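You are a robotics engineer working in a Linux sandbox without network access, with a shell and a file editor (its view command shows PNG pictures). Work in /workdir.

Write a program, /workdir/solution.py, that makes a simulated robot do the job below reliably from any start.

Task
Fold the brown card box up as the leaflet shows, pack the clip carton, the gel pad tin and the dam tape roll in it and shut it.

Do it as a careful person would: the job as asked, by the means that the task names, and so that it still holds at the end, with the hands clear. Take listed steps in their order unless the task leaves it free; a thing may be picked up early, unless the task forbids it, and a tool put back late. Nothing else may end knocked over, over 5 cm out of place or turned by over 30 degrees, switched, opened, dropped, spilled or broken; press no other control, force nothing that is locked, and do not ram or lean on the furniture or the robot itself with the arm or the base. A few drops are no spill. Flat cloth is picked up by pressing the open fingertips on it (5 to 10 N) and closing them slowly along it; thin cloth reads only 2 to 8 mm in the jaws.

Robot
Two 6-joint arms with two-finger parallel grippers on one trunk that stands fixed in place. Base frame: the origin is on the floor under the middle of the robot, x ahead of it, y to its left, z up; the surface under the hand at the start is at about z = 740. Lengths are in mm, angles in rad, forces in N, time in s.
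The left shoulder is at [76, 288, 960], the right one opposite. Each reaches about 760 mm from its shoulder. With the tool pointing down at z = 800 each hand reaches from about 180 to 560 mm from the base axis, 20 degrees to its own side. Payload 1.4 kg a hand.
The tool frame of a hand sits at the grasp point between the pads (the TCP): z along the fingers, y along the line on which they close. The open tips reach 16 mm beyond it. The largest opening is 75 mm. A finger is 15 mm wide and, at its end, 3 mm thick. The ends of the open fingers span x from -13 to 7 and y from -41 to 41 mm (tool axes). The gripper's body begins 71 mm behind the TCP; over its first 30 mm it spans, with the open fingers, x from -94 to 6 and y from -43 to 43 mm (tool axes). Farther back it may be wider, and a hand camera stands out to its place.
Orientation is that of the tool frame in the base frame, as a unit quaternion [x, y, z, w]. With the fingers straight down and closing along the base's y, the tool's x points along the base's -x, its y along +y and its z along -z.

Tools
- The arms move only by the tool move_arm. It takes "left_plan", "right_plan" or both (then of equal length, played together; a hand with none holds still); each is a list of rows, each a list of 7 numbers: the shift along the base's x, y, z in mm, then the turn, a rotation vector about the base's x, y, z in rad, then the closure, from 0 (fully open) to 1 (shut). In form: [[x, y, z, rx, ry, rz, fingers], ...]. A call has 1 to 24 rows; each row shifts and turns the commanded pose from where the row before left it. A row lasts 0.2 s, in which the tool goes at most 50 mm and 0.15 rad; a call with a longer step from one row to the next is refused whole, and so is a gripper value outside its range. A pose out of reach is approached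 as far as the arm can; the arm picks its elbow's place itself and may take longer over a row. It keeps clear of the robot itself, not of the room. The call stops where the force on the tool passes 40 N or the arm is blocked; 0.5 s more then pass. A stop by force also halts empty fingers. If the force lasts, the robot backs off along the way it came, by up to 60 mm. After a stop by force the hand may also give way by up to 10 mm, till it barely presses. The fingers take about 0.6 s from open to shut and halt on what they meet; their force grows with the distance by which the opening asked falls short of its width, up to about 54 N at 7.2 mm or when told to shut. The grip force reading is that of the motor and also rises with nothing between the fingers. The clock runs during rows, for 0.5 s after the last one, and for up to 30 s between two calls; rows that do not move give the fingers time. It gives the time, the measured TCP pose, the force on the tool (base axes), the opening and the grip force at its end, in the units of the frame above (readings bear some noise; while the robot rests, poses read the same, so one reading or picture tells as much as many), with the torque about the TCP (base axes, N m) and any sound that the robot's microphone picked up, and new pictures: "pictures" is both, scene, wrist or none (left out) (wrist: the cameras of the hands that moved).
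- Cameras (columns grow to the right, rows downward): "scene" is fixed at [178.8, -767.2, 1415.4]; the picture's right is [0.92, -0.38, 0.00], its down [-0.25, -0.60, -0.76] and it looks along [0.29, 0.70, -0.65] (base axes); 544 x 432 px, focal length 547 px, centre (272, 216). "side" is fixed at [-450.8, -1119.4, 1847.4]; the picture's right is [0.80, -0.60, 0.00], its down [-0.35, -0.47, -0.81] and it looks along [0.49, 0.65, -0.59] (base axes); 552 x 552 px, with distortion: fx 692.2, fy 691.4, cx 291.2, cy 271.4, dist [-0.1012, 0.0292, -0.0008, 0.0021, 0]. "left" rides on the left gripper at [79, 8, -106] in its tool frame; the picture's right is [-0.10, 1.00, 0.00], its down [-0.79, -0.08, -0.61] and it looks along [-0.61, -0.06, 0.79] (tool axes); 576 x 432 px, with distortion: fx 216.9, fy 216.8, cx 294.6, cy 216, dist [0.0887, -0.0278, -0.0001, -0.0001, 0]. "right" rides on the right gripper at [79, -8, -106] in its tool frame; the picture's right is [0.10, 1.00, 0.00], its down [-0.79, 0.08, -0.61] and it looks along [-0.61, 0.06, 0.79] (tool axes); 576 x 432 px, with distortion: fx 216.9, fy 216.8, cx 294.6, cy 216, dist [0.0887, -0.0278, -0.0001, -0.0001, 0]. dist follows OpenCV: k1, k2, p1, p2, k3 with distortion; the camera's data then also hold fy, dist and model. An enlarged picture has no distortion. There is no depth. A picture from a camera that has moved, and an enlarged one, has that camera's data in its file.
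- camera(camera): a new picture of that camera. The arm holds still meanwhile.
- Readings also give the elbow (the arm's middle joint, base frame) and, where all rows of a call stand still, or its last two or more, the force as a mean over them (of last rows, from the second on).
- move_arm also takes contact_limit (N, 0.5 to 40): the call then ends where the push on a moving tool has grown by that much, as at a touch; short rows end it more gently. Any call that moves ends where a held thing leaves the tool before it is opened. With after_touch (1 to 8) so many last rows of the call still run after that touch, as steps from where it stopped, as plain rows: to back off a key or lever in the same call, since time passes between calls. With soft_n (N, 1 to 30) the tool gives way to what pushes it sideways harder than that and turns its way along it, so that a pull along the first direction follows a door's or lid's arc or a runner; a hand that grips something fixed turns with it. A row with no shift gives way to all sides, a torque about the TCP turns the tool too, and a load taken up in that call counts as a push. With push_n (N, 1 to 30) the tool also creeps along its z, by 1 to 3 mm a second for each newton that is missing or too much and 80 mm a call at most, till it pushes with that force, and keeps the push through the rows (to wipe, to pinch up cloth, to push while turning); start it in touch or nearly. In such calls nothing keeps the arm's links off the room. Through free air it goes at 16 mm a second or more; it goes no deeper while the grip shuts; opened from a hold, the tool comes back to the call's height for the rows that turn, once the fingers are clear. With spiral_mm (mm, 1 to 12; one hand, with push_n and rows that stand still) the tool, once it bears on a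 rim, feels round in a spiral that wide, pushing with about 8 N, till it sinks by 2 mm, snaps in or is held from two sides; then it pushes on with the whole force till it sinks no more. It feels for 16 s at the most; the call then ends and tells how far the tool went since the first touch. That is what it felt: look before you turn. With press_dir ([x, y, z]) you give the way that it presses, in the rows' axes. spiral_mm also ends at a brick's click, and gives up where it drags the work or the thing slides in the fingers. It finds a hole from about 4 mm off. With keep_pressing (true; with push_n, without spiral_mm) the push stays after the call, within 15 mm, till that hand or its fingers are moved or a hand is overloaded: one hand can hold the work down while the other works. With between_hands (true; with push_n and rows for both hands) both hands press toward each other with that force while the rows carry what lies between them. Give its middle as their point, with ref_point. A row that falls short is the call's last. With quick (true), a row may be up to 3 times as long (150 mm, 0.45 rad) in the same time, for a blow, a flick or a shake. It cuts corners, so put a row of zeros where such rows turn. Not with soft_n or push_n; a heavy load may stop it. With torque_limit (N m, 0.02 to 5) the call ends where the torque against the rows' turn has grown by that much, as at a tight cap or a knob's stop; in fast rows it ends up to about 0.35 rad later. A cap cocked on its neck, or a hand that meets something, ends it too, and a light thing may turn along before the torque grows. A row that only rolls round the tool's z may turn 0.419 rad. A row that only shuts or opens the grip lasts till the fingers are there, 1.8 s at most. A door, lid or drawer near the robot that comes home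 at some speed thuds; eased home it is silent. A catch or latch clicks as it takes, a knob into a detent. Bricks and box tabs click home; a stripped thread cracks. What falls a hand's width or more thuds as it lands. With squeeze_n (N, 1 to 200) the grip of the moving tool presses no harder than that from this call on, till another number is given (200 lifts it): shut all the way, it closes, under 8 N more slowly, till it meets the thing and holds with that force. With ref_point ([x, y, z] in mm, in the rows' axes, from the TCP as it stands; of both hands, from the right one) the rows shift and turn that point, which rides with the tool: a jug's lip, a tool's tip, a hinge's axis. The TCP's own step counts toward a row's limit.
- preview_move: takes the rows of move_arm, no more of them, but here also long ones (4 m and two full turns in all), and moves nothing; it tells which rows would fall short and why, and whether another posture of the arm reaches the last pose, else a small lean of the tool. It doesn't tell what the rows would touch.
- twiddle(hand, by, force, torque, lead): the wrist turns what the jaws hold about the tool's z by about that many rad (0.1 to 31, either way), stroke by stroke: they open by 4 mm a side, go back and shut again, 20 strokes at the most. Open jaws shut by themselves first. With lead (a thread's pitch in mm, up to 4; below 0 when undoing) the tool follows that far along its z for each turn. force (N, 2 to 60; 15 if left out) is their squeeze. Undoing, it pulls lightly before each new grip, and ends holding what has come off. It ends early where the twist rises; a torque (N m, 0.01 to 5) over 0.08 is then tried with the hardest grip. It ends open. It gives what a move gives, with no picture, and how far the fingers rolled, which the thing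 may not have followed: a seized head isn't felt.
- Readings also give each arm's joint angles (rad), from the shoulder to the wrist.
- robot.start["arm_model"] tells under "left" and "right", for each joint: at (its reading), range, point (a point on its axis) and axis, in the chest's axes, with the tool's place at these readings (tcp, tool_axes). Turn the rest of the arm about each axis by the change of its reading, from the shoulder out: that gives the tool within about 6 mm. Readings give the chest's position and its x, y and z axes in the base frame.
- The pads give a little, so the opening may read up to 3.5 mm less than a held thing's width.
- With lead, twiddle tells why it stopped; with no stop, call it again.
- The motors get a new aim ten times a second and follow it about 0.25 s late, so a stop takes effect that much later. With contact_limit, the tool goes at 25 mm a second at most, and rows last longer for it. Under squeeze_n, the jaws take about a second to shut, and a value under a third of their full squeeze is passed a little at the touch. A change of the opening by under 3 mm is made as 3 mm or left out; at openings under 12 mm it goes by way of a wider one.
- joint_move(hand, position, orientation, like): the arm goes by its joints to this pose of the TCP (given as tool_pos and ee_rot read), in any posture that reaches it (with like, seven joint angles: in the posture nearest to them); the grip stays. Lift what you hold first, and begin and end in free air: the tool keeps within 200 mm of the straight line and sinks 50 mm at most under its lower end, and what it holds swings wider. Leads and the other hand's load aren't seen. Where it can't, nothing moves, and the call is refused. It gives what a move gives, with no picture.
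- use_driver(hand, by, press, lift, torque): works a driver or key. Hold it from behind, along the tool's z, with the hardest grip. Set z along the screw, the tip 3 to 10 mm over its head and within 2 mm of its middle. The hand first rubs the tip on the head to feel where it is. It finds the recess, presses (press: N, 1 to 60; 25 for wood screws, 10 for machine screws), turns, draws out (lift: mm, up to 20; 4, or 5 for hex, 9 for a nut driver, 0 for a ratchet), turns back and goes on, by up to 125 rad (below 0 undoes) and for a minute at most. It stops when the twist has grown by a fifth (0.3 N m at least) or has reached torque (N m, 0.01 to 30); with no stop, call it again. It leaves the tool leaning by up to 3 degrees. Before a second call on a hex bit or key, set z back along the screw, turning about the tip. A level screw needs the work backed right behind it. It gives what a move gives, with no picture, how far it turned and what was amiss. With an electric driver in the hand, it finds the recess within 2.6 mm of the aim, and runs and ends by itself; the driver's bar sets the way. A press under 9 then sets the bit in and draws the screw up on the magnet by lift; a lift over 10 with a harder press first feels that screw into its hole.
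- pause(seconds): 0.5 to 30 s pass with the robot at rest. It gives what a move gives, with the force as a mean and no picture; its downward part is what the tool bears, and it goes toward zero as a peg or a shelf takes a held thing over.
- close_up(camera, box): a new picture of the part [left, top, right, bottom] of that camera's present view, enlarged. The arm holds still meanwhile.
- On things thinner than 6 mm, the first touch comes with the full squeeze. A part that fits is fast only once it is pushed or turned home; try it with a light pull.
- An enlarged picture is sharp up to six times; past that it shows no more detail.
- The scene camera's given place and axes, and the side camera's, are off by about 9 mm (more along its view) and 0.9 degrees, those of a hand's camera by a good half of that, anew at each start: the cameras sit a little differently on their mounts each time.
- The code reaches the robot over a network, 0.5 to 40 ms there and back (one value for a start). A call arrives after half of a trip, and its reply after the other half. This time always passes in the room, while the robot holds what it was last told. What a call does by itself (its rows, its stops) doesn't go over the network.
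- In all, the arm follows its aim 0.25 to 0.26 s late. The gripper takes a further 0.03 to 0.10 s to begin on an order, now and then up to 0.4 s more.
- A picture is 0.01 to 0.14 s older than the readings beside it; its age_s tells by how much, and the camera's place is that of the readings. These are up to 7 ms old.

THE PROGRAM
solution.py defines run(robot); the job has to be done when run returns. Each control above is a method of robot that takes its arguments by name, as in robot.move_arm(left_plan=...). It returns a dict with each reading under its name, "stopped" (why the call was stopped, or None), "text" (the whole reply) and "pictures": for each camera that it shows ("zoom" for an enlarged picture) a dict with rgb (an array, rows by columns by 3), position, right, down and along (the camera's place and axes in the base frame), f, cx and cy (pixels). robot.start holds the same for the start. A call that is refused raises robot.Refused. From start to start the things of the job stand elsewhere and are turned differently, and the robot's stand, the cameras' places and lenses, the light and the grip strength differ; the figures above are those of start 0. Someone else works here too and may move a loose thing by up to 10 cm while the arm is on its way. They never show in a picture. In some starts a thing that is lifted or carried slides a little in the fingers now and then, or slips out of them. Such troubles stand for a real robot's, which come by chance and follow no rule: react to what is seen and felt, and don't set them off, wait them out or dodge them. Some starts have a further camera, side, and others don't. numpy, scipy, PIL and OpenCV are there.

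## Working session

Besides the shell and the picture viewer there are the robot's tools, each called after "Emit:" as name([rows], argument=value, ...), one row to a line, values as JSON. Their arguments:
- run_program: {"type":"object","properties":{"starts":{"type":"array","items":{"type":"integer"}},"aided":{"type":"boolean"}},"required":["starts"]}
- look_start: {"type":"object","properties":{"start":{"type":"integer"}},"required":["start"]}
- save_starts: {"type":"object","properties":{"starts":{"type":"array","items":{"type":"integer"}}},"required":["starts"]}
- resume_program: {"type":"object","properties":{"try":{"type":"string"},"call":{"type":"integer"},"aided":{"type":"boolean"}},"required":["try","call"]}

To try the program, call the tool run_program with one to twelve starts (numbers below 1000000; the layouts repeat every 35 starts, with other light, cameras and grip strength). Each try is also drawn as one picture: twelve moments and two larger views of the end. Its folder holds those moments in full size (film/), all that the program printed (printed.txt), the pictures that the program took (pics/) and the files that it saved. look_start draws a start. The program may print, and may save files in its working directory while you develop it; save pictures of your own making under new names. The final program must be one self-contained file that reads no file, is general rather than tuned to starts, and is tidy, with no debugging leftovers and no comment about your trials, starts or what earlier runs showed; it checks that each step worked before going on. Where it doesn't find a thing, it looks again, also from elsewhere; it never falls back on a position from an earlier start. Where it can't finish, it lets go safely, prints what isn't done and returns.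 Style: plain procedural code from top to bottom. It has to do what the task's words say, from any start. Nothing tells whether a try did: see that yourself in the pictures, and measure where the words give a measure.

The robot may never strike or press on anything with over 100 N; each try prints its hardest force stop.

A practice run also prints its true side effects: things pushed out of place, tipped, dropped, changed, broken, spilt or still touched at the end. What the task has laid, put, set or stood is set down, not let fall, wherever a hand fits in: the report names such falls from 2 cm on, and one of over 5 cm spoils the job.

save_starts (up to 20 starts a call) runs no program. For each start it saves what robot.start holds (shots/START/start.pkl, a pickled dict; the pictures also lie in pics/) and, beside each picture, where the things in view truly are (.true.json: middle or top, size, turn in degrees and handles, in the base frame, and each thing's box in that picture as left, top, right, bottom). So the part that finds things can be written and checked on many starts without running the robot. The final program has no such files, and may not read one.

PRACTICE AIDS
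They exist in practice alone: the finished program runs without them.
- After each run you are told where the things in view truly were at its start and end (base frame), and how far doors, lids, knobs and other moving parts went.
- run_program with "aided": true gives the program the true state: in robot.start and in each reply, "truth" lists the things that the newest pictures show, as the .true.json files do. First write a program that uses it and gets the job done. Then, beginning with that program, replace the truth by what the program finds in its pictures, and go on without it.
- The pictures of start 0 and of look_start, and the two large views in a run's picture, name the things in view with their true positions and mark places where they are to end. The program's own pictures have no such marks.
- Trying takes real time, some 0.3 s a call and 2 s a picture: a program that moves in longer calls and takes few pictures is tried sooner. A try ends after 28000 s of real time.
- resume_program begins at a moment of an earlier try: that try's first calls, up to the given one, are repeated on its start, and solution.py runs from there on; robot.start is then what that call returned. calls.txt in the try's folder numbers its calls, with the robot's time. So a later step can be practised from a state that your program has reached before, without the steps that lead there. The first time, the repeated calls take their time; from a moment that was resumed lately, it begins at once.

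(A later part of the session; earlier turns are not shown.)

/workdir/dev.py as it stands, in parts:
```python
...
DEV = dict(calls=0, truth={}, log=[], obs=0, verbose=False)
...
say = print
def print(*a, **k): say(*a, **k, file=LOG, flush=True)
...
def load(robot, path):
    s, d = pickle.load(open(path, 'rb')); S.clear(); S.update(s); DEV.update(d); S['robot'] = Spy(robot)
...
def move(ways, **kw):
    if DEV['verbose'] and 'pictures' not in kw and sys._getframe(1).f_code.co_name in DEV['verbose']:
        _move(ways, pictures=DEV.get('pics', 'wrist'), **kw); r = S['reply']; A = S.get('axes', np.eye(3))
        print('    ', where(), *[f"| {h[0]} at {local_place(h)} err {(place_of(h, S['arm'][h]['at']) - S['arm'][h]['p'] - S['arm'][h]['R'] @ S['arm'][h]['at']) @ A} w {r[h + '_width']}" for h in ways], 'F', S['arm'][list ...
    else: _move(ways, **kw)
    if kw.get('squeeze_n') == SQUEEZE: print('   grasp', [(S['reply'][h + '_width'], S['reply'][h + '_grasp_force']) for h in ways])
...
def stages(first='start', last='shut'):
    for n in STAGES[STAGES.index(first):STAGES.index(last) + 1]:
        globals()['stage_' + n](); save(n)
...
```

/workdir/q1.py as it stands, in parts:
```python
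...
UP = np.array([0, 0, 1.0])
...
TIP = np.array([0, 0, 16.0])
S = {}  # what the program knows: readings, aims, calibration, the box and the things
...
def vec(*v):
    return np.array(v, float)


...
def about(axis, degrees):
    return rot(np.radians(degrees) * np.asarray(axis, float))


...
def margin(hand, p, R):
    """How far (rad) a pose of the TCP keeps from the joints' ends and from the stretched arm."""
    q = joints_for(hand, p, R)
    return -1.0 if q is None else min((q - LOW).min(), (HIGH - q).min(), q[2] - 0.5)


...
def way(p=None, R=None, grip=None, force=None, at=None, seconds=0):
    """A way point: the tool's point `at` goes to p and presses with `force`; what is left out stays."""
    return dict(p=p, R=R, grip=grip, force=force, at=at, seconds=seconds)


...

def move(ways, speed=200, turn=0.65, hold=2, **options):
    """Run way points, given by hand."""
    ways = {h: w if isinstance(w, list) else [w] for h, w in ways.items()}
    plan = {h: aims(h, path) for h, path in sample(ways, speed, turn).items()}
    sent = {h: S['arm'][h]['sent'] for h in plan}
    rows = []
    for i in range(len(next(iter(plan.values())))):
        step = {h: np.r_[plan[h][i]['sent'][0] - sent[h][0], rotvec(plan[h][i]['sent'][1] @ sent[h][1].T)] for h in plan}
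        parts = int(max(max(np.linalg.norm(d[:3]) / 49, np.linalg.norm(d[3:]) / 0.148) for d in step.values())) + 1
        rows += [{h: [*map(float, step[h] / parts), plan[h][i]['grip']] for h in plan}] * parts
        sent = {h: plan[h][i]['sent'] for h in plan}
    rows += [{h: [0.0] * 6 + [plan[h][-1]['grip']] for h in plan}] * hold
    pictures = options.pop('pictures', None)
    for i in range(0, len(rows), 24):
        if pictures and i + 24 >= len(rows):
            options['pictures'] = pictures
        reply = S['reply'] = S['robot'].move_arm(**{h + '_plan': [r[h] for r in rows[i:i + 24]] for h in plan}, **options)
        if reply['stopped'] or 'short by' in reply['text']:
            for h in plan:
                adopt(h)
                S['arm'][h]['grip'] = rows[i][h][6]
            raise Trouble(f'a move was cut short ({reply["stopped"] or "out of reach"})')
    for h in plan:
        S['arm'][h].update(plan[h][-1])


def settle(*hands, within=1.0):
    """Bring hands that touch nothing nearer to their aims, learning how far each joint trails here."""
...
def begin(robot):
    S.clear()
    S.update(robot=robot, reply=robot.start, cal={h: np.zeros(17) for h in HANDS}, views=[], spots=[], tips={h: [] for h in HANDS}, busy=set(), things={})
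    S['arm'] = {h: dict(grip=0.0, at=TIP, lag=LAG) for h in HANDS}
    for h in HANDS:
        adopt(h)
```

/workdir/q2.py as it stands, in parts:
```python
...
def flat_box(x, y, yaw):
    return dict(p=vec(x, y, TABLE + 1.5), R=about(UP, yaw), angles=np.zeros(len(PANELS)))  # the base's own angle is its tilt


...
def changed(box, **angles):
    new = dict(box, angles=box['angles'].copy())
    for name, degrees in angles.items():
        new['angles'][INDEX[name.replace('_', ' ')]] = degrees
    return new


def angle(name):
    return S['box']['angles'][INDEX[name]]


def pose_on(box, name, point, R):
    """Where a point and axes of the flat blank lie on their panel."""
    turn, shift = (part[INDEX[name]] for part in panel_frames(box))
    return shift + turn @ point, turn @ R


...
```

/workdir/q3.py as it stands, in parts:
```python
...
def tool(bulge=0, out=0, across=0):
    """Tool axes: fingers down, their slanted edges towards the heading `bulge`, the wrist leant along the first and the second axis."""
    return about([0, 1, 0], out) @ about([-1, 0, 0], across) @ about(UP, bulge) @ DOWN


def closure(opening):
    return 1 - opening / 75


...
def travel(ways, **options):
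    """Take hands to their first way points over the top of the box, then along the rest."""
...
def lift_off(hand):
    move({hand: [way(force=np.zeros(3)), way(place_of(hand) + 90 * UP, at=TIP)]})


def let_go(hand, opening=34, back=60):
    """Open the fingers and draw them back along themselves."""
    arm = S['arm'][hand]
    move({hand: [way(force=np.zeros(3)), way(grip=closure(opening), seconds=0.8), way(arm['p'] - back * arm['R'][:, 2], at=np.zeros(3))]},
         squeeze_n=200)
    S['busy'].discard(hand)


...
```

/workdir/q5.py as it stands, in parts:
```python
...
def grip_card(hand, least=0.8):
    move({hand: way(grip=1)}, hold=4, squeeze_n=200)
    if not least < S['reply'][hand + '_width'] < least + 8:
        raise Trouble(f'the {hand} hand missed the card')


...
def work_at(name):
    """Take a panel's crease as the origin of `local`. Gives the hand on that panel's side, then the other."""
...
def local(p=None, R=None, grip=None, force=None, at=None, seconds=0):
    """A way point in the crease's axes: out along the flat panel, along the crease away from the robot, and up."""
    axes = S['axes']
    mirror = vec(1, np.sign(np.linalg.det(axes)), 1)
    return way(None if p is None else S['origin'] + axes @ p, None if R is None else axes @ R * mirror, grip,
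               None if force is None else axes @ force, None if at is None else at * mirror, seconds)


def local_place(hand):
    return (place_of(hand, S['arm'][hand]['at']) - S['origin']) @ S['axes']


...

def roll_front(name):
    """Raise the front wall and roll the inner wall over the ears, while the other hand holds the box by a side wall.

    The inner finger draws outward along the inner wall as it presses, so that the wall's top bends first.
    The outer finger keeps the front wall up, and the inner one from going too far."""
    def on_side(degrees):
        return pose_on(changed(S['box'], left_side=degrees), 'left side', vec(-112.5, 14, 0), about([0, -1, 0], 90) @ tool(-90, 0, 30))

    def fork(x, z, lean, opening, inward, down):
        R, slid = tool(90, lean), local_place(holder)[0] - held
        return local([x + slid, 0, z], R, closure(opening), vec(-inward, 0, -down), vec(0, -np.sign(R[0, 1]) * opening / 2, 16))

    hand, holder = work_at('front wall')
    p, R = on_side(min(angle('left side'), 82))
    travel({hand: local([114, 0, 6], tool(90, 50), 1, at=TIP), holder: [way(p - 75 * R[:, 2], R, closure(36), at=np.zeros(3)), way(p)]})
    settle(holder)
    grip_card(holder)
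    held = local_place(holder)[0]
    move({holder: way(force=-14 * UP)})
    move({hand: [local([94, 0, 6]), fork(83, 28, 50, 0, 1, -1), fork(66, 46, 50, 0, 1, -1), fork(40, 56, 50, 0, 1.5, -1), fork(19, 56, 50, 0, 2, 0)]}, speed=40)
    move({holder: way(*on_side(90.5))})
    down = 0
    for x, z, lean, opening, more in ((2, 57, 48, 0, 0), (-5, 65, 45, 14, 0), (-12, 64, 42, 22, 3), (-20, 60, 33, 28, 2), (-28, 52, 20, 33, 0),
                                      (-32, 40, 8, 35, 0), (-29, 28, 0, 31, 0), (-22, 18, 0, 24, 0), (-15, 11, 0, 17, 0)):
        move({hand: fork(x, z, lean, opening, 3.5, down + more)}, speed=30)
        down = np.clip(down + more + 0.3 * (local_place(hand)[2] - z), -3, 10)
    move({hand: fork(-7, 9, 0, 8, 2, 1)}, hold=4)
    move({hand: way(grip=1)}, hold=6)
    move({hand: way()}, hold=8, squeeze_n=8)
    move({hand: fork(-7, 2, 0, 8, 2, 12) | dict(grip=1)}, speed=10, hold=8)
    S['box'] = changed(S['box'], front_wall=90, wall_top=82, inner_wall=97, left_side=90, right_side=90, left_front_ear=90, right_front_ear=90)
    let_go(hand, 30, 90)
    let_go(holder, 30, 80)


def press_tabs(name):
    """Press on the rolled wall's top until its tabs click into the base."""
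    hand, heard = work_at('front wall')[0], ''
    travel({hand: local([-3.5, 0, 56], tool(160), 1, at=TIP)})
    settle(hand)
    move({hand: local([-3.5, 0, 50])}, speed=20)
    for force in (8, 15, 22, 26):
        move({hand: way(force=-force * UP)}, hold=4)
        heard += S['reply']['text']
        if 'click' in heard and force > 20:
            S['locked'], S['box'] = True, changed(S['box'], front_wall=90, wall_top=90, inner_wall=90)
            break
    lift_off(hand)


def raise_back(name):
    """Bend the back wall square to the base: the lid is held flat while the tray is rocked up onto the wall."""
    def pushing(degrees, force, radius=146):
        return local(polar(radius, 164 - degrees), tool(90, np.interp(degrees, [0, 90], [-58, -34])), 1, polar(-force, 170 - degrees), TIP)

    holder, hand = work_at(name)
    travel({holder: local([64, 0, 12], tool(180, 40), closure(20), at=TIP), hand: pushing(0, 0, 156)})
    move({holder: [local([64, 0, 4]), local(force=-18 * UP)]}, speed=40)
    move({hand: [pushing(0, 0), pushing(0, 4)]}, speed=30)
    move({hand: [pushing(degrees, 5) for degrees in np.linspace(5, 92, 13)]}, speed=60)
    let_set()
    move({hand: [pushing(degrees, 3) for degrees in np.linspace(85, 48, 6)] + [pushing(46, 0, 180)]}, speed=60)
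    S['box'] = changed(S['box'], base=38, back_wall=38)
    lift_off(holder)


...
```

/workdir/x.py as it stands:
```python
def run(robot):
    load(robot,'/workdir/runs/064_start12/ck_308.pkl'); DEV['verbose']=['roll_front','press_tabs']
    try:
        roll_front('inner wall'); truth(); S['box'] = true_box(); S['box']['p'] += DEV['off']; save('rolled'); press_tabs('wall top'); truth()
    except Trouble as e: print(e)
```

View /workdir/pics/s.png

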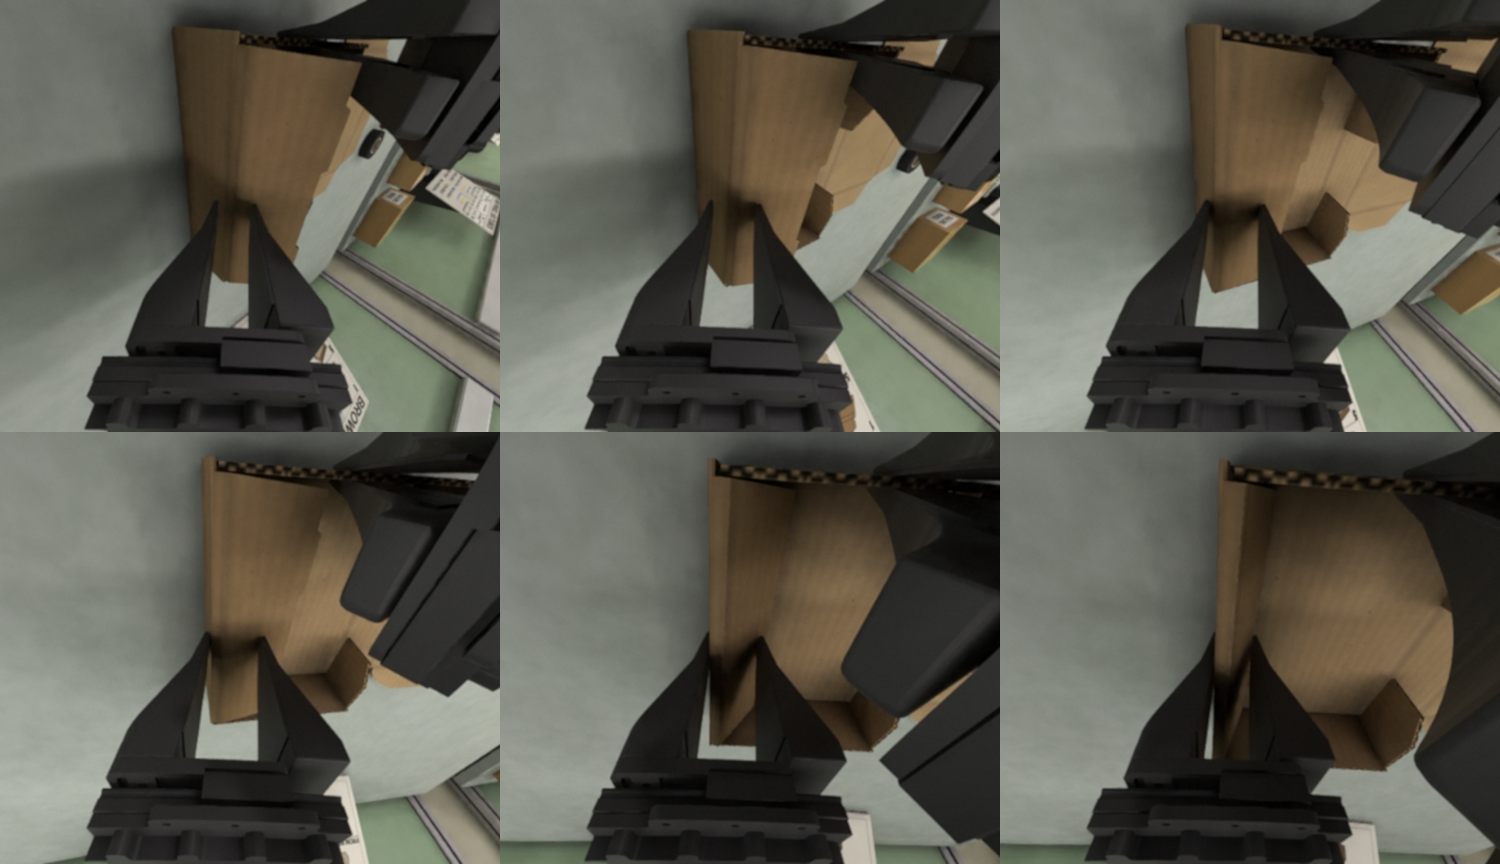

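```bash
cd /workdir && python - <<'EOF'
s=open('q5.py').read()
a=s.index('def roll_front('); b=s.index('def press_tabs(')
new='''def roll_front(name):
    """Raise the front wall and roll the inner wall over the ears, while the other hand holds the box by a side wall.

    The inner finger first draws along the inner wall as it presses, so that the wall's top bends.
    It then eases the front wall off the free side, which the top can so press upright by its ear."""
    def on_side(degrees):
        return pose_on(changed(S['box'], left_side=degrees), 'left side', vec(-112.5, 24, 0), about([0, -1, 0], 90) @ tool(-90, 0, 30))

    def fork(x, z, lean, opening, inward, down):
        R = tool(90, lean)
        return local([x, 0, z], R, closure(opening), vec(-inward, 0, -down), vec(0, -np.sign(R[0, 1]) * opening / 2, 16))

    hand, holder = work_at('front wall')
    p, R = on_side(min(angle('left side'), 82))
    travel({hand: local([114, 0, 6], tool(90, 50), 1, at=TIP), holder: [way(p - 75 * R[:, 2], R, closure(36), at=np.zeros(3)), way(p)]})
    settle(holder)
    grip_card(holder)
    move({holder: way(force=-14 * UP)})
    move({hand: [local([94, 0, 6]), fork(83, 28, 50, 0, 1, -1), fork(66, 46, 50, 0, 1, -1), fork(40, 56, 50, 0, 1.5, -1), fork(19, 56, 50, 0, 2, 0)]}, speed=40)
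    move({holder: way(*on_side(90.5))})
    move({hand: fork(0, 55, 48, 0, 3.5, 0)}, speed=30)
    S['origin'], down = S['origin'] + np.clip(local_place(hand)[0] - 2.5, -8, 4) * S['axes'][:, 0], 0
    for x, z, lean, opening, inward, more in ((-4, 65, 45, 14, 2.5, 0), (-11, 64, 42, 22, 2.5, 3), (-18, 60, 33, 28, 2.5, 2), (-23, 56, 27, 32, 1.5, 0),
                                              (-21, 52, 20, 36, -0.5, 0), (-23, 42, 10, 36, -0.5, 0), (-23, 30, 0, 31, 0.5, 0), (-21, 18, 0, 25, 2, 0),
                                              (-15, 11, 0, 17, 3, 0)):
        move({hand: fork(x, z, lean, opening, inward, down + more)}, speed=30, slipping=2)
        down = np.clip(down + more + 0.3 * (local_place(hand)[2] - z), -3, 10)
    move({hand: fork(-7, 9, 0, 8, 2, 1) | dict(grip=1)}, hold=8, slipping=2)
    move({hand: way()}, hold=8, squeeze_n=8)
    move({hand: fork(-7, 2, 0, 8, 2, 12) | dict(grip=1)}, speed=10, hold=8, slipping=2)
    S['box'] = changed(S['box'], front_wall=90, wall_top=82, inner_wall=97, left_side=90, right_side=90, left_front_ear=90, right_front_ear=90)
    let_go(hand, 30, 90)
    let_go(holder, 30, 80)


'''
open('q5.py','w').write(s[:a]+new+s[b:])
s=open('q1.py').read()
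s=s.replace('''def move(ways, speed=200, turn=0.65, hold=2, **options):
    """Run way points, given by hand."""''','''def move(ways, speed=200, turn=0.65, hold=2, slipping=0, **options):
    """Run way points, given by hand. Where card is meant to slip between the fingers, the move goes on after so many stops for that."""''')
s=s.replace('''                S['arm'][h]['grip'] = rows[i][h][6]
''','''                S['arm'][h]['grip'] = rows[i][h][6]
            if slipping and 'left the tool' in str(reply['stopped']):
                return move(ways, speed, turn, hold, slipping - 1, **options)
''')
open('q1.py','w').write(s)
EOF
./mk.sh q1.py q2.py q3.py q4.py q5.py q6.py dev.py aid.py x.py
```

```text
(no output)
```

Emit:
resume_program(try="064_start12", call=308, aided=true)

```text
start 12: the program crashed; ended at 818 s after 20 calls; force stops 0; side effects: kit box is still touched; kit box front is still touched; kit box inner is still touched; kit box left side is still touched; picture: runs/068_start12/film.png
truly, at the start (base frame, mm): brown card box middle [316.0, -39.0, 741.0], turned -86.0 degrees; clip carton middle [433.0, -305.0, 750.0], turned 31.0 degrees; brown card box inside top [318.0, -39.0, 743.0], turned -86.0 degrees; gel pad tin middle [323.0, -341.0, 749.0], turned -97.0 degrees; dam tape roll middle [405.0, 160.0, 749.0], turned -166.0 degrees; brown card box left side middle [308.0, 72.0, 741.0], turned to 0.0 degrees (shut 90.0, open 0.0); brown card box left front ear middle [214.0, 65.0, 741.0], turned to -0.0 degrees (shut 90.0, open 0.0); brown card box front wall middle [223.0, -46.0, 741.0], turned to -0.0 degrees (shut 90.0, open 0.0); brown card box wall top middle [195.0, -48.0, 741.0], turned to -0.0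 degrees (shut 90.0, open 0.0); brown card box inner wall middle [168.0, -50.0, 741.0], turned to -0.0 degrees (shut 90.0, open 0.0); brown card box left back ear middle [401.0, 78.0, 741.0], turned to 0.0 degrees (shut 90.0, open 0.0); brown card box back wall middle [410.0, -33.0, 741.0], turned to -0.0 degrees (shut 90.0, open 0.0); brown card box right side middle [324.0, -150.0, 741.0], turned to 0.0 degrees (shut 90.0, open 0.0); brown card box right front ear middle [229.0, -157.0, 741.0], turned to -0.0 degrees (shut 90.0, open 0.0); brown card box left lid wing middle [494.0, 74.0, 741.0], turned to 0.0 degrees (shut 90.0, open 0.0); brown card box right back ear middle [417.0, -143.0, 741.0], turned to 0.0 degrees (shut 90.0, open 0.0)
truly, at the end (base frame, mm): brown card box middle [348.0, 6.0, 741.0], turned 1.0 degrees; clip carton middle [403.0, -409.0, 750.0], turned 30.0 degrees; brown card box inside top [348.0, 8.0, 743.0], turned 1.0 degrees; gel pad tin middle [296.0, -407.0, 749.0], turned -97.0 degrees; dam tape roll middle [401.0, 348.0, 749.0], turned -165.0 degrees; brown card box front wall middle [349.0, -63.0, 766.0], turned to 89.3 degrees (shut 90.0, open 0.0); brown card box inner wall middle [349.0, -53.0, 769.0], turned to 98.9 degrees (shut 90.0, open 0.0); brown card box left side middle [262.0, 5.0, 766.0], turned to 91.1 degrees (shut 90.0, open 0.0); brown card box wall top middle [349.0, -60.0, 792.0], turned to 72.8 degrees (shut 90.0, open 0.0); brown card box left back ear middle [288.0, 71.0, 765.0], turned to 89.8 degrees (shut 90.0, open 0.0); brown card box left front ear middle [292.0, -61.0, 765.0], turned to 89.6 degrees (shut 90.0, open 0.0); brown card box right front ear middle [407.0, -59.0, 767.0], turned to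 89.8 degrees (shut 90.0, open 0.0); brown card box right side middle [435.0, 8.0, 766.0], turned to 88.2 degrees (shut 90.0, open 0.0); brown card box back wall middle [346.0, 100.0, 742.0], turned to 0.1 degrees (shut 90.0, open 0.0); brown card box right back ear middle [406.0, 73.0, 767.0], turned to 89.3 degrees (shut 90.0, open 0.0); brown card box left lid wing middle [244.0, 189.0, 742.0], turned to 0.3 degrees (shut 90.0, open 0.0)
truly, parts that move: brown card box left side turns from 90 (shut) to 0 (open) degrees: 0 at the start, 0 to 91.1 on the way, 91.1 at the end; brown card box left front ear turns from 90 (shut) to 0 (open) degrees: -0 at the start, -0 to 111.7 on the way, 89.6 at the end; brown card box front wall turns from 90 (shut) to 0 (open) degrees: -0 at the start, -0.5 to 91.4 on the way, 89.3 at the end; brown card box wall top turns from 90 (shut) to 0 (open) degrees: -0 at the start, -1 to 96.6 on the way, 72.8 at the end; brown card box inner wall turns from 90 (shut) to 0 (open) degrees: -0 at the start, -0 to 98.9 on the way, 98.9 at the end; brown card box left back ear turns from 90 (shut) to 0 (open) degrees: 0 at the start, 0 to 89.9 on the way, 89.8 at the end; brown card box back wall turns from 90 (shut) to 0 (open) degrees: -0 at the start, -0 to 0.2 on the way, 0.1 at the end; brown card box right side turns from 90 (shut) to 0 (open) degrees: 0 at the start, 0 to 90.5 on the way, 88.2 at the end
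Traceback (most recent call last):
  File "solution.py", line 1504, in run
    roll_front('inner wall'); truth(); S['box'] = true_box(); S['box']['p'] += DEV['off']; save('rolled'); press_tabs('wall top'); truth()
    ~~~~~~~~~~^^^^^^^^^^^^^^
  File "solution.py", line 1040, in roll_front
    move({hand: fork(x, z, lean, opening, inward, down + more)}, speed=30, slipping=2)
    ~~~~^^^^^^^^^^^^^^^^^^^^^^^^^^^^^^^^^^^^^^^^^^^^^^^^^^^^^^^^^^^^^^^^^^^^^^^^^^^^^^
  File "solution.py", line 1468, in move
    _move(ways, pictures=DEV.get('pics', 'wrist'), **kw); r = S['reply']; A = S.get('axes', np.eye(3))
    ~~~~~^^^^^^^^^^^^^^^^^^^^^^^^^^^^^^^^^^^^^^^^^^^^^^^
  File "solution.py", line 250, in move
    return move(ways, speed, turn, hold, slipping - 1, **options)
TypeError: move() takes 1 positional argument but 5 were given
```

```bash
cd /workdir && cat runs/068_start12/log.txt | cut -c1-230
```

```text
     roll_front:1032 | l at [-93.4 -90.8  25. ] err [-0.4 -0.7 -0.8] w 1.9 F [  0.   0. -14.] gap 204  T 316  [346.0, 1.0, 741.0] -1.0 0 ls=82.1
     roll_front:1033 | r at [18.   0.4 54.5] err [-1.   0.4 -1.5] w 0.0 F [-2.  0.  0.] gap 113  T 317  [347.0, 2.0, 741.0] 0.0 0 fw=71.9 iw=19.9 wt=3.7
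     roll_front:1034 | l at [-95.3 -85.2  24.8] err [-2.3  1.1 -1.2] w 1.9 F [  0.   0. -14.] gap 106  T 318  [347.0, 3.0, 741.0] 0.0 0 ls=90.5
     roll_front:1035 | r at [-2.1  2.4 57.6] err [-2.1  2.4  2.6] w 0.0 F [-3.5 -0.   0. ] gap 91  T 319  [347.0, 3.0, 741.0] 0.0 0 fw=90.6 rfe=91.5 wt=5.0
     roll_front:1040 | r at [-2.2  3.6 62.9] err [ 1.8  3.6 -2.1] w 13.8 F [-2.5  0.   0. ] gap 91  T 320  [348.0, 5.0, 741.0] 1.0 0 lfe=95.5 rfe=93.4 wt=7.0
     roll_front:1040 | r at [-7.7  2.9 63.6] err [ 3.3  2.9 -0.4] w 21.9 F [-2.5  0.  -2.4] gap 89  T 321  [348.0, 5.0, 741.0] 1.0 0 iw=30.8 lfe=103.4 rfe=97.3 wt=12.5
     roll_front:1040 | r at [-14.1   2.8  58.5] err [ 3.9  2.8 -1.5] w 28.1 F [-2.5  0.  -4.2] gap 87  T 322  [348.0, 5.0, 741.0] 1.0 0 iw=34.4 lfe=111.6 rfe=101.0 wt=35.2
     roll_front:1040 | r at [-16.1   2.5  56.1] err [6.9 2.5 0.1] w 32.1 F [-1.5  0.  -3.8] gap 86  T 323  [348.0, 6.0, 741.0] 1.0 0 wt=43.4
     roll_front:1040 | r at [-17.6   2.9  54.1] err [3.4 2.9 2.1] w 35.1 F [ 0.5  0.  -3.8] gap 75  T 324  [348.0, 6.0, 741.0] 1.0 0 wt=50.3
     roll_front:1040 | r at [-18.6   2.6  51.9] err [4.4 2.6 9.9] w 34.8 F [ 0.5 -0.  -4.4] gap 53  T 325  [348.0, 6.0, 741.0] 1.0 0 lfe=110.5 wt=56.5
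     roll_front:1040 | r at [-18.5   2.7  49.9] err [ 4.5  2.7 19.9] w 30.5 F [-0.5  0.  -7.4] gap 29  T 326  [348.0, 6.0, 741.0] 1.0 0 iw=37.4 lfe=108.1 rfe=99.7 rs=84.7 wt=58.9
     roll_front:1040 | r at [-23.4  -0.7   6.7] err [ -2.4  -0.7 -11.3] w 26.2 F [ -2.   0. -10.] gap 20  T 327  [348.0, 6.0, 741.0] 1.0 0 iw=60.8 lfe=90.6 rfe=90.3 rs=90.5 wt=96.6
   STOP 328 roll_front:1040 stopped in row 4 (right hand): the held thing left the tool; the commanded pose is now the measured one []
```

```bash
cd /workdir && python - <<'EOF'
s=open('q5.py').read()
a=s.index("    S['origin'], down = S['origin'] + np.clip"); b=s.index("    move({hand: fork(-7, 9, 0, 8, 2, 1)")
new='''    S['origin'] = S['origin'] + np.clip(local_place(hand)[0] - 2.5, -8, 4) * S['axes'][:, 0]
    move({hand: [fork(-6, 70, 45, 18, 2.5, 0), fork(-14, 68, 42, 26, 2.5, 2.5)]}, speed=30)
    down = 4.5
    for x, z, lean, opening in ((-21, 63, 33, 32), (-25, 59, 27, 35)):
        move({hand: fork(x, z, lean, opening, 2, down)}, speed=30, slipping=2)
        down = np.clip(down + 0.3 * (local_place(hand)[2] - z), 0, 8)
    reach = -local_place(hand)[0]
    for x, z, lean, opening, inward in ((6 - reach, 55, 22, reach + 12, -0.7), (6 - reach, 48, 14, reach + 12, -0.7), (6 - reach, 39, 5, reach + 8, 0),
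                                        (-22, 28, 0, 29, 1), (-20, 17, 0, 24, 2), (-15, 10, 0, 17, 3)):
        move({hand: fork(x, z, lean, opening, inward, down)}, speed=30, slipping=2)
        down = np.clip(down + 0.3 * (local_place(hand)[2] - z), -2, 8)
'''
open('q5.py','w').write(s[:a]+new+s[b:])
s=open('q1.py').read()
s=s.replace("return move(ways, speed, turn, hold, slipping - 1, **options)","return move(ways, speed=speed, turn=turn, hold=hold, slipping=slipping - 1, **options)")
open('q1.py','w').write(s)
EOF
./mk.sh q1.py q2.py q3.py q4.py q5.py q6.py dev.py aid.py x.py
```

```text
(no output)
```

Emit:
resume_program(try="064_start12", call=308, aided=true)

```text
start 12: the program ran to its end; ended at 851 s after 38 calls; force stops 0; side effects: none; picture: runs/069_start12/film.png
truly, at the start (base frame, mm): brown card box middle [316.0, -39.0, 741.0], turned -86.0 degrees; clip carton middle [433.0, -305.0, 750.0], turned 31.0 degrees; brown card box inside top [318.0, -39.0, 743.0], turned -86.0 degrees; gel pad tin middle [323.0, -341.0, 749.0], turned -97.0 degrees; dam tape roll middle [405.0, 160.0, 749.0], turned -166.0 degrees; brown card box left side middle [308.0, 72.0, 741.0], turned to 0.0 degrees (shut 90.0, open 0.0); brown card box left front ear middle [214.0, 65.0, 741.0], turned to -0.0 degrees (shut 90.0, open 0.0); brown card box front wall middle [223.0, -46.0, 741.0], turned to -0.0 degrees (shut 90.0, open 0.0); brown card box wall top middle [195.0, -48.0, 741.0], turned to -0.0 degrees (shut 90.0, open 0.0); brown card box inner wall middle [168.0, -50.0, 741.0], turned to -0.0 degrees (shut 90.0, open 0.0); brown card box left back ear middle [401.0, 78.0, 741.0], turned to 0.0 degrees (shut 90.0, open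 0.0); brown card box back wall middle [410.0, -33.0, 741.0], turned to -0.0 degrees (shut 90.0, open 0.0); brown card box right side middle [324.0, -150.0, 741.0], turned to 0.0 degrees (shut 90.0, open 0.0); brown card box right front ear middle [229.0, -157.0, 741.0], turned to -0.0 degrees (shut 90.0, open 0.0); brown card box left lid wing middle [494.0, 74.0, 741.0], turned to 0.0 degrees (shut 90.0, open 0.0); brown card box right back ear middle [417.0, -143.0, 741.0], turned to 0.0 degrees (shut 90.0, open 0.0)
truly, at the end (base frame, mm): brown card box middle [349.0, 5.0, 741.0], turned 1.0 degrees; clip carton middle [403.0, -409.0, 750.0], turned 30.0 degrees; brown card box inside top [349.0, 7.0, 743.0], turned 1.0 degrees; gel pad tin middle [296.0, -407.0, 749.0], turned -97.0 degrees; dam tape roll middle [401.0, 348.0, 749.0], turned -165.0 degrees; brown card box left back ear middle [289.0, 71.0, 766.0], turned to 89.8 degrees (shut 90.0, open 0.0); brown card box left side middle [263.0, 4.0, 766.0], turned to 90.7 degrees (shut 90.0, open 0.0); brown card box wall top middle [349.0, -61.0, 791.0], turned to 90.5 degrees (shut 90.0, open 0.0); brown card box inner wall middle [349.0, -57.0, 766.0], turned to 88.7 degrees (shut 90.0, open 0.0); brown card box front wall middle [349.0, -64.0, 766.0], turned to 89.4 degrees (shut 90.0, open 0.0); brown card box back wall middle [348.0, 99.0, 742.0], turned to 0.0 degrees (shut 90.0, open 0.0); brown card box left front ear middle [292.0, -61.0, 766.0], turned to 89.6 degrees (shut 90.0, open 0.0); brown card box right front ear middle [407.0, -60.0, 766.0], turned to 89.6 degrees (shut 90.0, open 0.0); brown card box left lid wing middle [247.0, 190.0, 742.0], turned to 0.3 degrees (shut 90.0, open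 0.0); brown card box right back ear middle [407.0, 72.0, 766.0], turned to 89.3 degrees (shut 90.0, open 0.0); brown card box right side middle [436.0, 6.0, 766.0], turned to 89.2 degrees (shut 90.0, open 0.0)
truly, parts that move: brown card box left side turns from 90 (shut) to 0 (open) degrees: 0 at the start, 0 to 90.7 on the way, 90.7 at the end; brown card box left front ear turns from 90 (shut) to 0 (open) degrees: -0 at the start, -0 to 109.5 on the way, 89.6 at the end; brown card box front wall turns from 90 (shut) to 0 (open) degrees: -0 at the start, -0.5 to 91.3 on the way, 89.4 at the end; brown card box wall top turns from 90 (shut) to 0 (open) degrees: -0 at the start, -1 to 98.2 on the way, 90.5 at the end; brown card box inner wall turns from 90 (shut) to 0 (open) degrees: -0 at the start, -0 to 110.5 on the way, 88.7 at the end; brown card box left back ear turns from 90 (shut) to 0 (open) degrees: 0 at the start, 0 to 89.9 on the way, 89.8 at the end; brown card box back wall turns from 90 (shut) to 0 (open) degrees: -0 at the start, -0.4 to 0.2 on the way, 0 at the end; brown card box right side turns from 90 (shut) to 0 (open) degrees: 0 at the start, 0 to 90.5 on the way, 89.2 at the end
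```

```bash
cd /workdir && cat runs/069_start12/log.txt | cut -c1-230
```

```text
     roll_front:1032 | l at [-92.7 -89.   27.8] err [0.3 1.2 2. ] w 1.9 F [  0.   0. -14.] gap 204  T 316  [348.0, 3.0, 741.0] 0.0 0 ls=81.8
     roll_front:1033 | r at [18.1 -2.  54.3] err [-0.9 -2.  -1.7] w 0.0 F [-2.  0.  0.] gap 112  T 317  [348.0, 4.0, 741.0] 0.0 0 fw=70.6 iw=20.0 wt=3.8
     roll_front:1034 | l at [-94.7 -83.9  27.2] err [-1.7  2.3  1.2] w 1.9 F [  0.   0. -14.] gap 104  T 318  [348.0, 4.0, 741.0] 0.0 0 ls=90.2
     roll_front:1035 | r at [-3.7  2.  58.9] err [-3.7  2.   3.9] w 0.0 F [-3.5 -0.   0. ] gap 89  T 319  [348.0, 4.0, 741.0] 0.0 0 fw=90.7 rfe=91.6 wt=5.3
     roll_front:1037 | r at [-10.7   2.1  64.8] err [ 3.3  2.1 -3.2] w 25.4 F [-2.5  0.  -2.5] gap 86  T 320  [349.0, 5.0, 741.0] 1.0 0 iw=35.1 lfe=105.4 rfe=98.3 wt=14.5
     roll_front:1040 | r at [-17.    1.9  58.9] err [ 4.   1.9 -4.1] w 31.6 F [-2.   0.  -4.5] gap 84  T 321  [349.0, 6.0, 741.0] 1.0 0 iw=36.3 lfe=109.5 rfe=100.1 wt=36.8
     roll_front:1040 | r at [-24.8   1.9  59.1] err [0.2 1.9 0.1] w 34.6 F [-2.   0.  -3.3] gap 78  T 322  [349.0, 6.0, 741.0] 1.0 0 iw=35.1 wt=41.8
     roll_front:1045 | r at [-23.9   2.1  57.8] err [-5.1  2.1  2.8] w 37.8 F [ 0.7  0.  -3.3] gap 73  T 323  [349.0, 6.0, 741.0] 1.0 0 lfe=99.3 rfe=94.2
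     roll_front:1045 | r at [-25.2   1.8  50.5] err [-6.4  1.8  2.5] w 37.8 F [ 0.7  0.  -4.1] gap 56  T 324  [349.0, 6.0, 741.0] 1.0 0 iw=37.5 lfe=96.8 rfe=96.5 wt=57.2
     roll_front:1045 | r at [-25.8   1.4  37.7] err [-7.   1.4 -1.3] w 31.9 F [ 0.   0.  -4.9] gap 32  T 325  [349.0, 5.0, 741.0] 1.0 0 lfe=91.8 rfe=93.8 rs=88.5 wt=82.8
     roll_front:1045 | r at [-25.6   1.6  27.8] err [-3.6  1.6 -0.2] w 29.4 F [-1.   0.  -4.5] gap 17  T 326  [349.0, 5.0, 741.0] 1.0 0 rfe=92.6 rs=90.5 wt=97.5
     roll_front:1045 | r at [-20.2   0.8  18.8] err [-0.2  0.8  1.8] w 22.7 F [-2.   0.  -4.4] gap 18  T 327  [349.0, 5.0, 741.0] 1.0 0 iw=56.9
     roll_front:1045 | r at [-15.7   1.1  18.1] err [-0.7  1.1  8.1] w 20.5 F [-3.   0.  -4.9] gap 20  T 328  [349.0, 5.0, 741.0] 1.0 0 iw=64.6 rfe=91.3 wt=93.5
     roll_front:1047 | r at [-5.8  1.7 19.2] err [ 1.2  1.7 10.2] w 8.4 F [-2.  0. -1.] gap 27  T 329  [349.0, 6.0, 741.0] 1.0 0 iw=110.5 lfe=89.6 rfe=89.6 rs=88.4 wt=69.6
     roll_front:1048 | r at [-5.8  1.8 18.9] err [1.2 1.8 9.9] w 9.2 F [-2.  0. -1.] gap 27  T 330  [349.0, 6.0, 741.0] 1.0 0 iw=107.6 wt=72.6
   SOUND 331 roll_front:1049 heard: click, click
     roll_front:1049 | r at [-5.1  2.1  0.1] err [ 1.9  2.1 -1.9] w 9.2 F [ -2.   0. -12.] gap 30  T 331  [349.0, 6.0, 741.0] 1.0 0 iw=97.1 wt=83.4
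  T 334  [349.0, 6.0, 741.0] 1.0 0 fw=89.5
CHECKPOINT rolled call 334 t 832.1 real 80
     press_tabs:1060 | r at [-4.6  2.8 50.8] err [-1.1  2.8  0.8] w 0.0 F [0. 0. 0.] gap 26  T 340  [349.0, 6.0, 741.0] 1.0 0 
     press_tabs:1062 | r at [-4.7  2.4 50.2] err [-1.2  2.4  0.2] w 0.0 F [ 0.  0. -8.] gap 26  T 341  [349.0, 6.0, 741.0] 1.0 0 
     press_tabs:1062 | r at [-4.8  1.9 49.3] err [-1.3  1.9 -0.7] w 0.0 F [  0.   0. -15.] gap 26  T 342  [349.0, 6.0, 742.0] 1.0 0 iw=90.9 wt=88.2
     press_tabs:1062 | r at [-4.9  1.8 48.7] err [-1.4  1.8 -1.3] w 0.0 F [  0.   0. -22.] gap 27  T 343  [349.0, 6.0, 742.0] 1.0 0 iw=89.7 wt=89.4
     press_tabs:1062 | r at [-4.1  0.7 47.5] err [-0.6  0.7 -2.5] w 0.0 F [  0.   0. -26.] gap 27  T 344  [349.0, 6.0, 742.0] 1.0 0 
  T 346  [349.0, 5.0, 741.0] 1.0 0 wt=90.5
```

```bash
cd /workdir && python - <<'EOF'
s=open('q5.py').read()
s=s.replace('''((6 - reach, 55, 22, reach + 12, -0.7), (6 - reach, 48, 14, reach + 12, -0.7), (6 - reach, 39, 5, reach + 8, 0),
                                        (-22, 28, 0, 29, 1), (-20, 17, 0, 24, 2), (-15, 10, 0, 17, 3)):''','''((9 - reach, 55, 22, reach + 12, -1), (8 - reach, 48, 14, reach + 12, -1), (7 - reach, 39, 5, reach + 8, -0.5),
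                                        (-22, 28, 0, 29, 1), (-21, 16, 0, 25, 2), (-19, 9, 0, 21, 2.5)):''')
a=s.index('def press_tabs('); b=s.index('def raise_back(')
s=s[:a]+'''def press_tabs(name):
    """Press on the rolled wall's top until its tabs have clicked into the base."""
    hand = work_at('front wall')[0]
    travel({hand: local([-3.5, 0, 56], tool(160), 1, at=TIP)})
    settle(hand)
    move({hand: local([-3.5, 0, 50])}, speed=20)
    for force in (8, 15, 22, 26):
        move({hand: way(force=-force * UP)}, hold=4)
        if S['clicks'] >= 2 and force > 20:
            S['locked'], S['box'] = True, changed(S['box'], front_wall=90, wall_top=90, inner_wall=90)
            break
    lift_off(hand)


'''+s[b:]
open('q5.py','w').write(s)
s=open('q1.py').read()
s=s.replace('''        if reply['stopped'] or 'short by' in reply['text']:''','''        S['clicks'] += reply['text'].count('click')
        if reply['stopped'] or 'short by' in reply['text']:''')
s=s.replace("busy=set(), things={})","busy=set(), things={},\n             clicks=0, locked=False)")
open('q1.py','w').write(s)
EOF
cat > x.py <<'EOF'
def run(robot):
    load(robot,'/workdir/runs/064_start12/ck_308.pkl'); DEV['verbose']=['roll_front','shut_lid','carry']; S['clicks']=0
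    try: stages('front')
    except Trouble as e: print(e); say('GAVE UP', e)
EOF
./mk.sh q1.py q2.py q3.py q4.py q5.py q6.py dev.py aid.py x.py; nproc; free -g
```

```text
2
               total        used        free      shared  buff/cache   available
Mem:               3           0           3           0           0           3
Swap:              0           0           0
```

Emit:
resume_program(try="064_start12", call=308, aided=true)

```text
start 12: the program ran to its end; ended at 944 s after 92 calls; force stops 0; side effects: none; picture: runs/070_start12/film.png
truly, at the start (base frame, mm): brown card box middle [316.0, -39.0, 741.0], turned -86.0 degrees; clip carton middle [433.0, -305.0, 750.0], turned 31.0 degrees; brown card box inside top [318.0, -39.0, 743.0], turned -86.0 degrees; gel pad tin middle [323.0, -341.0, 749.0], turned -97.0 degrees; dam tape roll middle [405.0, 160.0, 749.0], turned -166.0 degrees; brown card box left side middle [308.0, 72.0, 741.0], turned to 0.0 degrees (shut 90.0, open 0.0); brown card box left front ear middle [214.0, 65.0, 741.0], turned to -0.0 degrees (shut 90.0, open 0.0); brown card box front wall middle [223.0, -46.0, 741.0], turned to -0.0 degrees (shut 90.0, open 0.0); brown card box wall top middle [195.0, -48.0, 741.0], turned to -0.0 degrees (shut 90.0, open 0.0); brown card box inner wall middle [168.0, -50.0, 741.0], turned to -0.0 degrees (shut 90.0, open 0.0); brown card box left back ear middle [401.0, 78.0, 741.0], turned to 0.0 degrees (shut 90.0, open 0.0); brown card box back wall middle [410.0, -33.0, 741.0], turned to -0.0 degrees (shut 90.0, open 0.0); brown card box right side middle [324.0, -150.0, 741.0], turned to 0.0 degrees (shut 90.0, open 0.0); brown card box right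 front ear middle [229.0, -157.0, 741.0], turned to -0.0 degrees (shut 90.0, open 0.0); brown card box left lid wing middle [494.0, 74.0, 741.0], turned to 0.0 degrees (shut 90.0, open 0.0); brown card box right back ear middle [417.0, -143.0, 741.0], turned to 0.0 degrees (shut 90.0, open 0.0)
truly, at the end (base frame, mm): brown card box middle [360.0, 12.0, 787.0], turned 3.0 degrees; clip carton middle [403.0, -409.0, 750.0], turned 30.0 degrees; brown card box inside top [360.0, 15.0, 787.0], turned 3.0 degrees; gel pad tin middle [296.0, -407.0, 749.0], turned -97.0 degrees; dam tape roll middle [401.0, 348.0, 749.0], turned -165.0 degrees; brown card box lid flap middle [349.0, 261.0, 742.0], turned to 0.3 degrees (shut 90.0, open 0.0); brown card box left front ear middle [305.0, -23.0, 849.0], turned to 89.6 degrees (shut 90.0, open 0.0); brown card box front wall middle [362.0, -23.0, 852.0], turned to 89.4 degrees (shut 90.0, open 0.0); brown card box inner wall middle [362.0, -18.0, 847.0], turned to 89.9 degrees (shut 90.0, open 0.0); brown card box wall top middle [361.0, -4.0, 868.0], turned to 89.3 degrees (shut 90.0, open 0.0); brown card box right front ear middle [419.0, -18.0, 850.0], turned to 89.6 degrees (shut 90.0, open 0.0); brown card box lid middle [353.0, 177.0, 742.0], turned to -0.0 degrees (shut 90.0, open 0.0); brown card box left lid wing middle [252.0, 175.0, 742.0], turned to 0.3 degrees (shut 90.0, open 0.0); brown card box left side middle [273.0, 25.0, 806.0], turned to 90.3 degrees (shut 90.0, open 0.0); brown card box right lid wing middle [453.0, 185.0, 742.0], turned to 0.4 degrees (shut 90.0, open 0.0); brown card box right side middle [446.0, 33.0, 806.0], turned to 89.2 degrees (shut 90.0, open 0.0)
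truly, parts that move: brown card box left side turns from 90 (shut) to 0 (open) degrees: 0 at the start, 0 to 91.5 on the way, 90.3 at the end; brown card box left front ear turns from 90 (shut) to 0 (open) degrees: -0 at the start, -0 to 108.9 on the way, 89.6 at the end; brown card box front wall turns from 90 (shut) to 0 (open) degrees: -0 at the start, -0.5 to 91.3 on the way, 89.4 at the end; brown card box wall top turns from 90 (shut) to 0 (open) degrees: -0 at the start, -1 to 97.6 on the way, 89.3 at the end; brown card box inner wall turns from 90 (shut) to 0 (open) degrees: -0 at the start, -0 to 108.4 on the way, 89.9 at the end; brown card box left back ear turns from 90 (shut) to 0 (open) degrees: 0 at the start, 0 to 89.9 on the way, 89.1 at the end; brown card box back wall turns from 90 (shut) to 0 (open) degrees: -0 at the start, -0.1 to 86.5 on the way, 41.6 at the end; brown card box right side turns from 90 (shut) to 0 (open) degrees: 0 at the start, 0 to 90 on the way, 89.2 at the end
GAVE UP the left lid wing is not folded
```

```bash
cd /workdir && cat runs/070_start12/log.txt | cut -c1-200
```

```text
> 308 roll_front inner wall
     roll_front:1034 | l at [-93.9 -89.6  26.7] err [-0.9  0.6  1. ] w 1.9 F [  0.   0. -14.] gap 204  T 316  [345.0, 3.0, 742.0] -1.0 0 ls=82.1
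     roll_front:1035 | r at [17.7  0.7 54.3] err [-1.3  0.7 -1.7] w 0.0 F [-2.  0.  0.] gap 114  T 317  [345.0, 4.0, 741.0] 0.0 0 fw=70.8 iw=20.0 wt=3.8
     roll_front:1036 | l at [-94.7 -85.7  26.3] err [-1.7  0.5  0.3] w 1.9 F [  0.   0. -14.] gap 106  T 318  [345.0, 4.0, 741.0] 0.0 0 ls=90.9
     roll_front:1037 | r at [-2.2 -0.3 55.4] err [-2.2 -0.3  0.4] w 0.0 F [-3.5 -0.   0. ] gap 90  T 319  [346.0, 4.0, 741.0] 0.0 0 fw=90.6 iw=18.9 rfe=91.3
     roll_front:1039 | r at [-11.1   0.7  64.8] err [ 2.9  0.7 -3.2] w 26.5 F [-2.5  0.  -2.5] gap 87  T 320  [347.0, 7.0, 741.0] 1.0 0 iw=32.0 lfe=99.8 rfe=95.5 wt=12.3
     roll_front:1042 | r at [-17.8   0.6  59.1] err [ 3.2  0.6 -3.9] w 31.9 F [-2.   0.  -4.5] gap 84  T 321  [347.0, 7.0, 741.0] 1.0 0 iw=36.1 lfe=108.9 rfe=99.8 wt=34.0
     roll_front:1042 | r at [-21.8   0.7  58.3] err [ 3.2  0.7 -0.7] w 34.8 F [-2.   0.  -3.3] gap 82  T 322  [347.0, 7.0, 741.0] 1.0 0 wt=38.8
     roll_front:1047 | r at [-18.7   0.9  58.6] err [-5.9  0.9  3.6] w 35.1 F [ 1.  -0.  -3.1] gap 80  T 323  [347.0, 7.0, 741.0] 1.0 0 iw=34.9 lfe=97.4 rfe=93.4 wt=37.3
     roll_front:1047 | r at [-20.9   0.8  53.2] err [-7.1  0.8  5.2] w 35.1 F [ 1.  -0.  -4.2] gap 63  T 324  [347.0, 7.0, 741.0] 1.0 0 lfe=95.9 rfe=95.5 wt=51.9
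     roll_front:1047 | r at [-20.2   0.5  37.3] err [-5.4  0.5 -1.7] w 29.4 F [ 0.5 -0.  -5.8] gap 39  T 325  [347.0, 7.0, 741.0] 1.0 0 fw=88.0 lfe=90.9 rfe=89.9 rs=89.9 wt=95.6
     roll_front:1047 | r at [-26.2   1.   25.4] err [-4.2  1.  -2.6] w 27.5 F [-1.   0.  -5.2] gap 19  T 326  [347.0, 7.0, 741.0] 1.0 0 iw=44.9 wt=97.3
   STOP 327 roll_front:1047 stopped in row 4 (right hand): the held thing left the tool; the commanded pose is now the measured one []
     roll_front:1047 | r at [-23.5   0.3  16. ] err [-2.5  0.3  0. ] w 24.0 F [-2.   0.  -4.5] gap 19  T 328  [347.0, 7.0, 741.0] 1.0 0 iw=58.8
     roll_front:1047 | r at [-21.   -0.2  14.9] err [-2.  -0.2  5.9] w 21.9 F [-2.5  0.  -4.5] gap 19  T 329  [347.0, 7.0, 741.0] 1.0 0 fw=89.1 iw=61.8
     roll_front:1049 | r at [-9.3  0.6 16. ] err [-2.3  0.6  7. ] w 8.6 F [-2.  0. -1.] gap 26  T 330  [347.0, 8.0, 741.0] 1.0 0 iw=108.4 lfe=89.6 rs=88.4 wt=71.8
     roll_front:1050 | r at [-9.3  0.6 16. ] err [-2.3  0.6  7. ] w 8.6 F [-2.  0. -1.] gap 26  T 331  [347.0, 8.0, 742.0] 1.0 0 
     roll_front:1051 | r at [-9.1 -0.6 14.4] err [-2.1 -0.6 12.4] w 8.6 F [ -2.   0. -12.] gap 27  T 332  [347.0, 8.0, 742.0] 1.0 0 
  T 339  [361.0, -5.0, 741.0] 3.0 0 iw=102.8 wt=76.1
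> 339 press_tabs wall top
   SOUND 346 press_tabs:1064 heard: click, click
  T 354  [361.0, -5.0, 742.0] 3.0 0 iw=89.6 wt=89.5
CHECKPOINT front call 354 t 867.1 real 139
> 354 raise_back back wall
  T 368  [360.0, 12.0, 787.0] 3.0 42 bw=41.6 lbe=89.1 rbe=88.7
> 368 hold_front [ 440. -150.    5.]
Trying again: the right hand does not reach [354. -46. 920.]
  T 376  [360.0, 12.0, 787.0] 3.0 42 
> 376 hold_front [ 440. -150.    5.]
Trying again: the right hand does not reach [355. -37. 920.]
  T 384  [360.0, 12.0, 787.0] 3.0 42 
> 384 hold_front [ 440. -150.    5.]
Trying again: the right hand does not reach [355. -37. 920.]
  T 392  [360.0, 12.0, 787.0] 3.0 42 
> 392 hold_front [ 440. -150.    5.]
Trying again: the right hand does not reach [355. -37. 920.]
  T 400  [360.0, 12.0, 787.0] 3.0 42 
the left lid wing is not folded
```

```bash
cd /workdir && sed -n '330,339p' runs/070_start12/calls.txt; cat > G.py <<'EOF'
import numpy as np,pickle,glob,cv2,sys,time
exec(''.join(open('/workdir/'+f).read() for f in 'q1.py q2.py q3.py q4.py q5.py q6.py'.split()))
import os
if os.path.exists('/workdir/q7.py'): exec(open('/workdir/q7.py').read())
np.set_printoptions(precision=2,suppress=True,linewidth=200)
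def ck(path):
    s,d=pickle.load(open(path,'rb')); S.clear(); S.update(s); return d
EOF
python - <<'EOF'
exec(open('G.py').read())
ck('runs/070_start12/ck_368.pkl')
for x in (355,400,425):
  for tilt,mis in ((42,0),(42,15),(42,25),(46,25),(0,0)):
    b=changed(flat_box(x,0,0),base=tilt,back_wall=42); row=[]
    for out in (-42,-30,-15,0):
        p=pose_on(b,'base',vec(24,-65.5,35),np.eye(3))[0]; R=pose_on(changed(b,base=tilt-mis),'base',np.zeros(3),tool(0,out))[1]
        row.append([round(margin('right',q,R),2) for q in (p,p-45*R[:,2],vec(*(p-45*R[:,2])[:2],940))])
    print(x,tilt,mis,np.array(row).tolist())
EOF
```

```text
330 822.0 s move_arm
331 824.3 s move_arm
332 827.2 s move_arm
333 830.4 s move_arm
334 833.5 s move_arm
335 839.1 s move_arm
336 840.8 s move_arm
337 840.9 s close_up
338 840.9 s close_up
339 840.9 s close_up
355 42 0 [[0.35, 0.11, -0.1], [-0.01, -1.0, -1.0], [-1.0, -1.0, -1.0], [-1.0, -1.0, -1.0]]
355 42 15 [[0.7, 0.52, 0.33], [0.41, 0.23, 0.04], [0.04, -1.0, -1.0], [-1.0, -1.0, -1.0]]
355 42 25 [[0.81, 0.75, 0.57], [0.65, 0.48, 0.32], [0.32, 0.14, -0.06], [-0.08, -1.0, -1.0]]
355 46 25 [[0.76, 0.61, 0.45], [0.51, 0.34, 0.18], [0.16, -0.07, -1.0], [-1.0, -1.0, -1.0]]
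355 0 0 [[0.81, 0.75, 1.01], [0.98, 0.95, 0.79], [1.07, 0.94, 0.5], [0.73, 0.59, 0.17]]
400 42 0 [[0.4, 0.15, -0.09], [-1.0, -1.0, -1.0], [-1.0, -1.0, -1.0], [-1.0, -1.0, -1.0]]
400 42 15 [[0.72, 0.57, 0.38], [0.38, 0.19, -0.04], [-1.0, -1.0, -1.0], [-1.0, -1.0, -1.0]]
400 42 25 [[0.83, 0.79, 0.61], [0.62, 0.47, 0.29], [0.2, -0.04, -1.0], [-1.0, -1.0, -1.0]]
400 46 25 [[0.78, 0.66, 0.49], [0.48, 0.31, 0.13], [-1.0, -1.0, -1.0], [-1.0, -1.0, -1.0]]
400 0 0 [[0.95, 0.88, 1.06], [1.15, 1.1, 0.79], [0.99, 0.87, 0.45], [0.6, 0.47, 0.01]]
425 42 0 [[0.4, 0.16, -1.0], [-1.0, -1.0, -1.0], [-1.0, -1.0, -1.0], [-1.0, -1.0, -1.0]]
425 42 15 [[0.73, 0.58, 0.39], [0.34, 0.14, -1.0], [-1.0, -1.0, -1.0], [-1.0, -1.0, -1.0]]
425 42 25 [[0.85, 0.81, 0.63], [0.59, 0.44, 0.26], [-0.1, -1.0, -1.0], [-1.0, -1.0, -1.0]]
425 46 25 [[0.79, 0.67, 0.5], [0.44, 0.27, 0.06], [-1.0, -1.0, -1.0], [-1.0, -1.0, -1.0]]
425 0 0 [[1.04, 0.96, 1.07], [1.25, 1.2, 0.78], [0.93, 0.82, 0.4], [0.51, 0.38, -1.0]]
```

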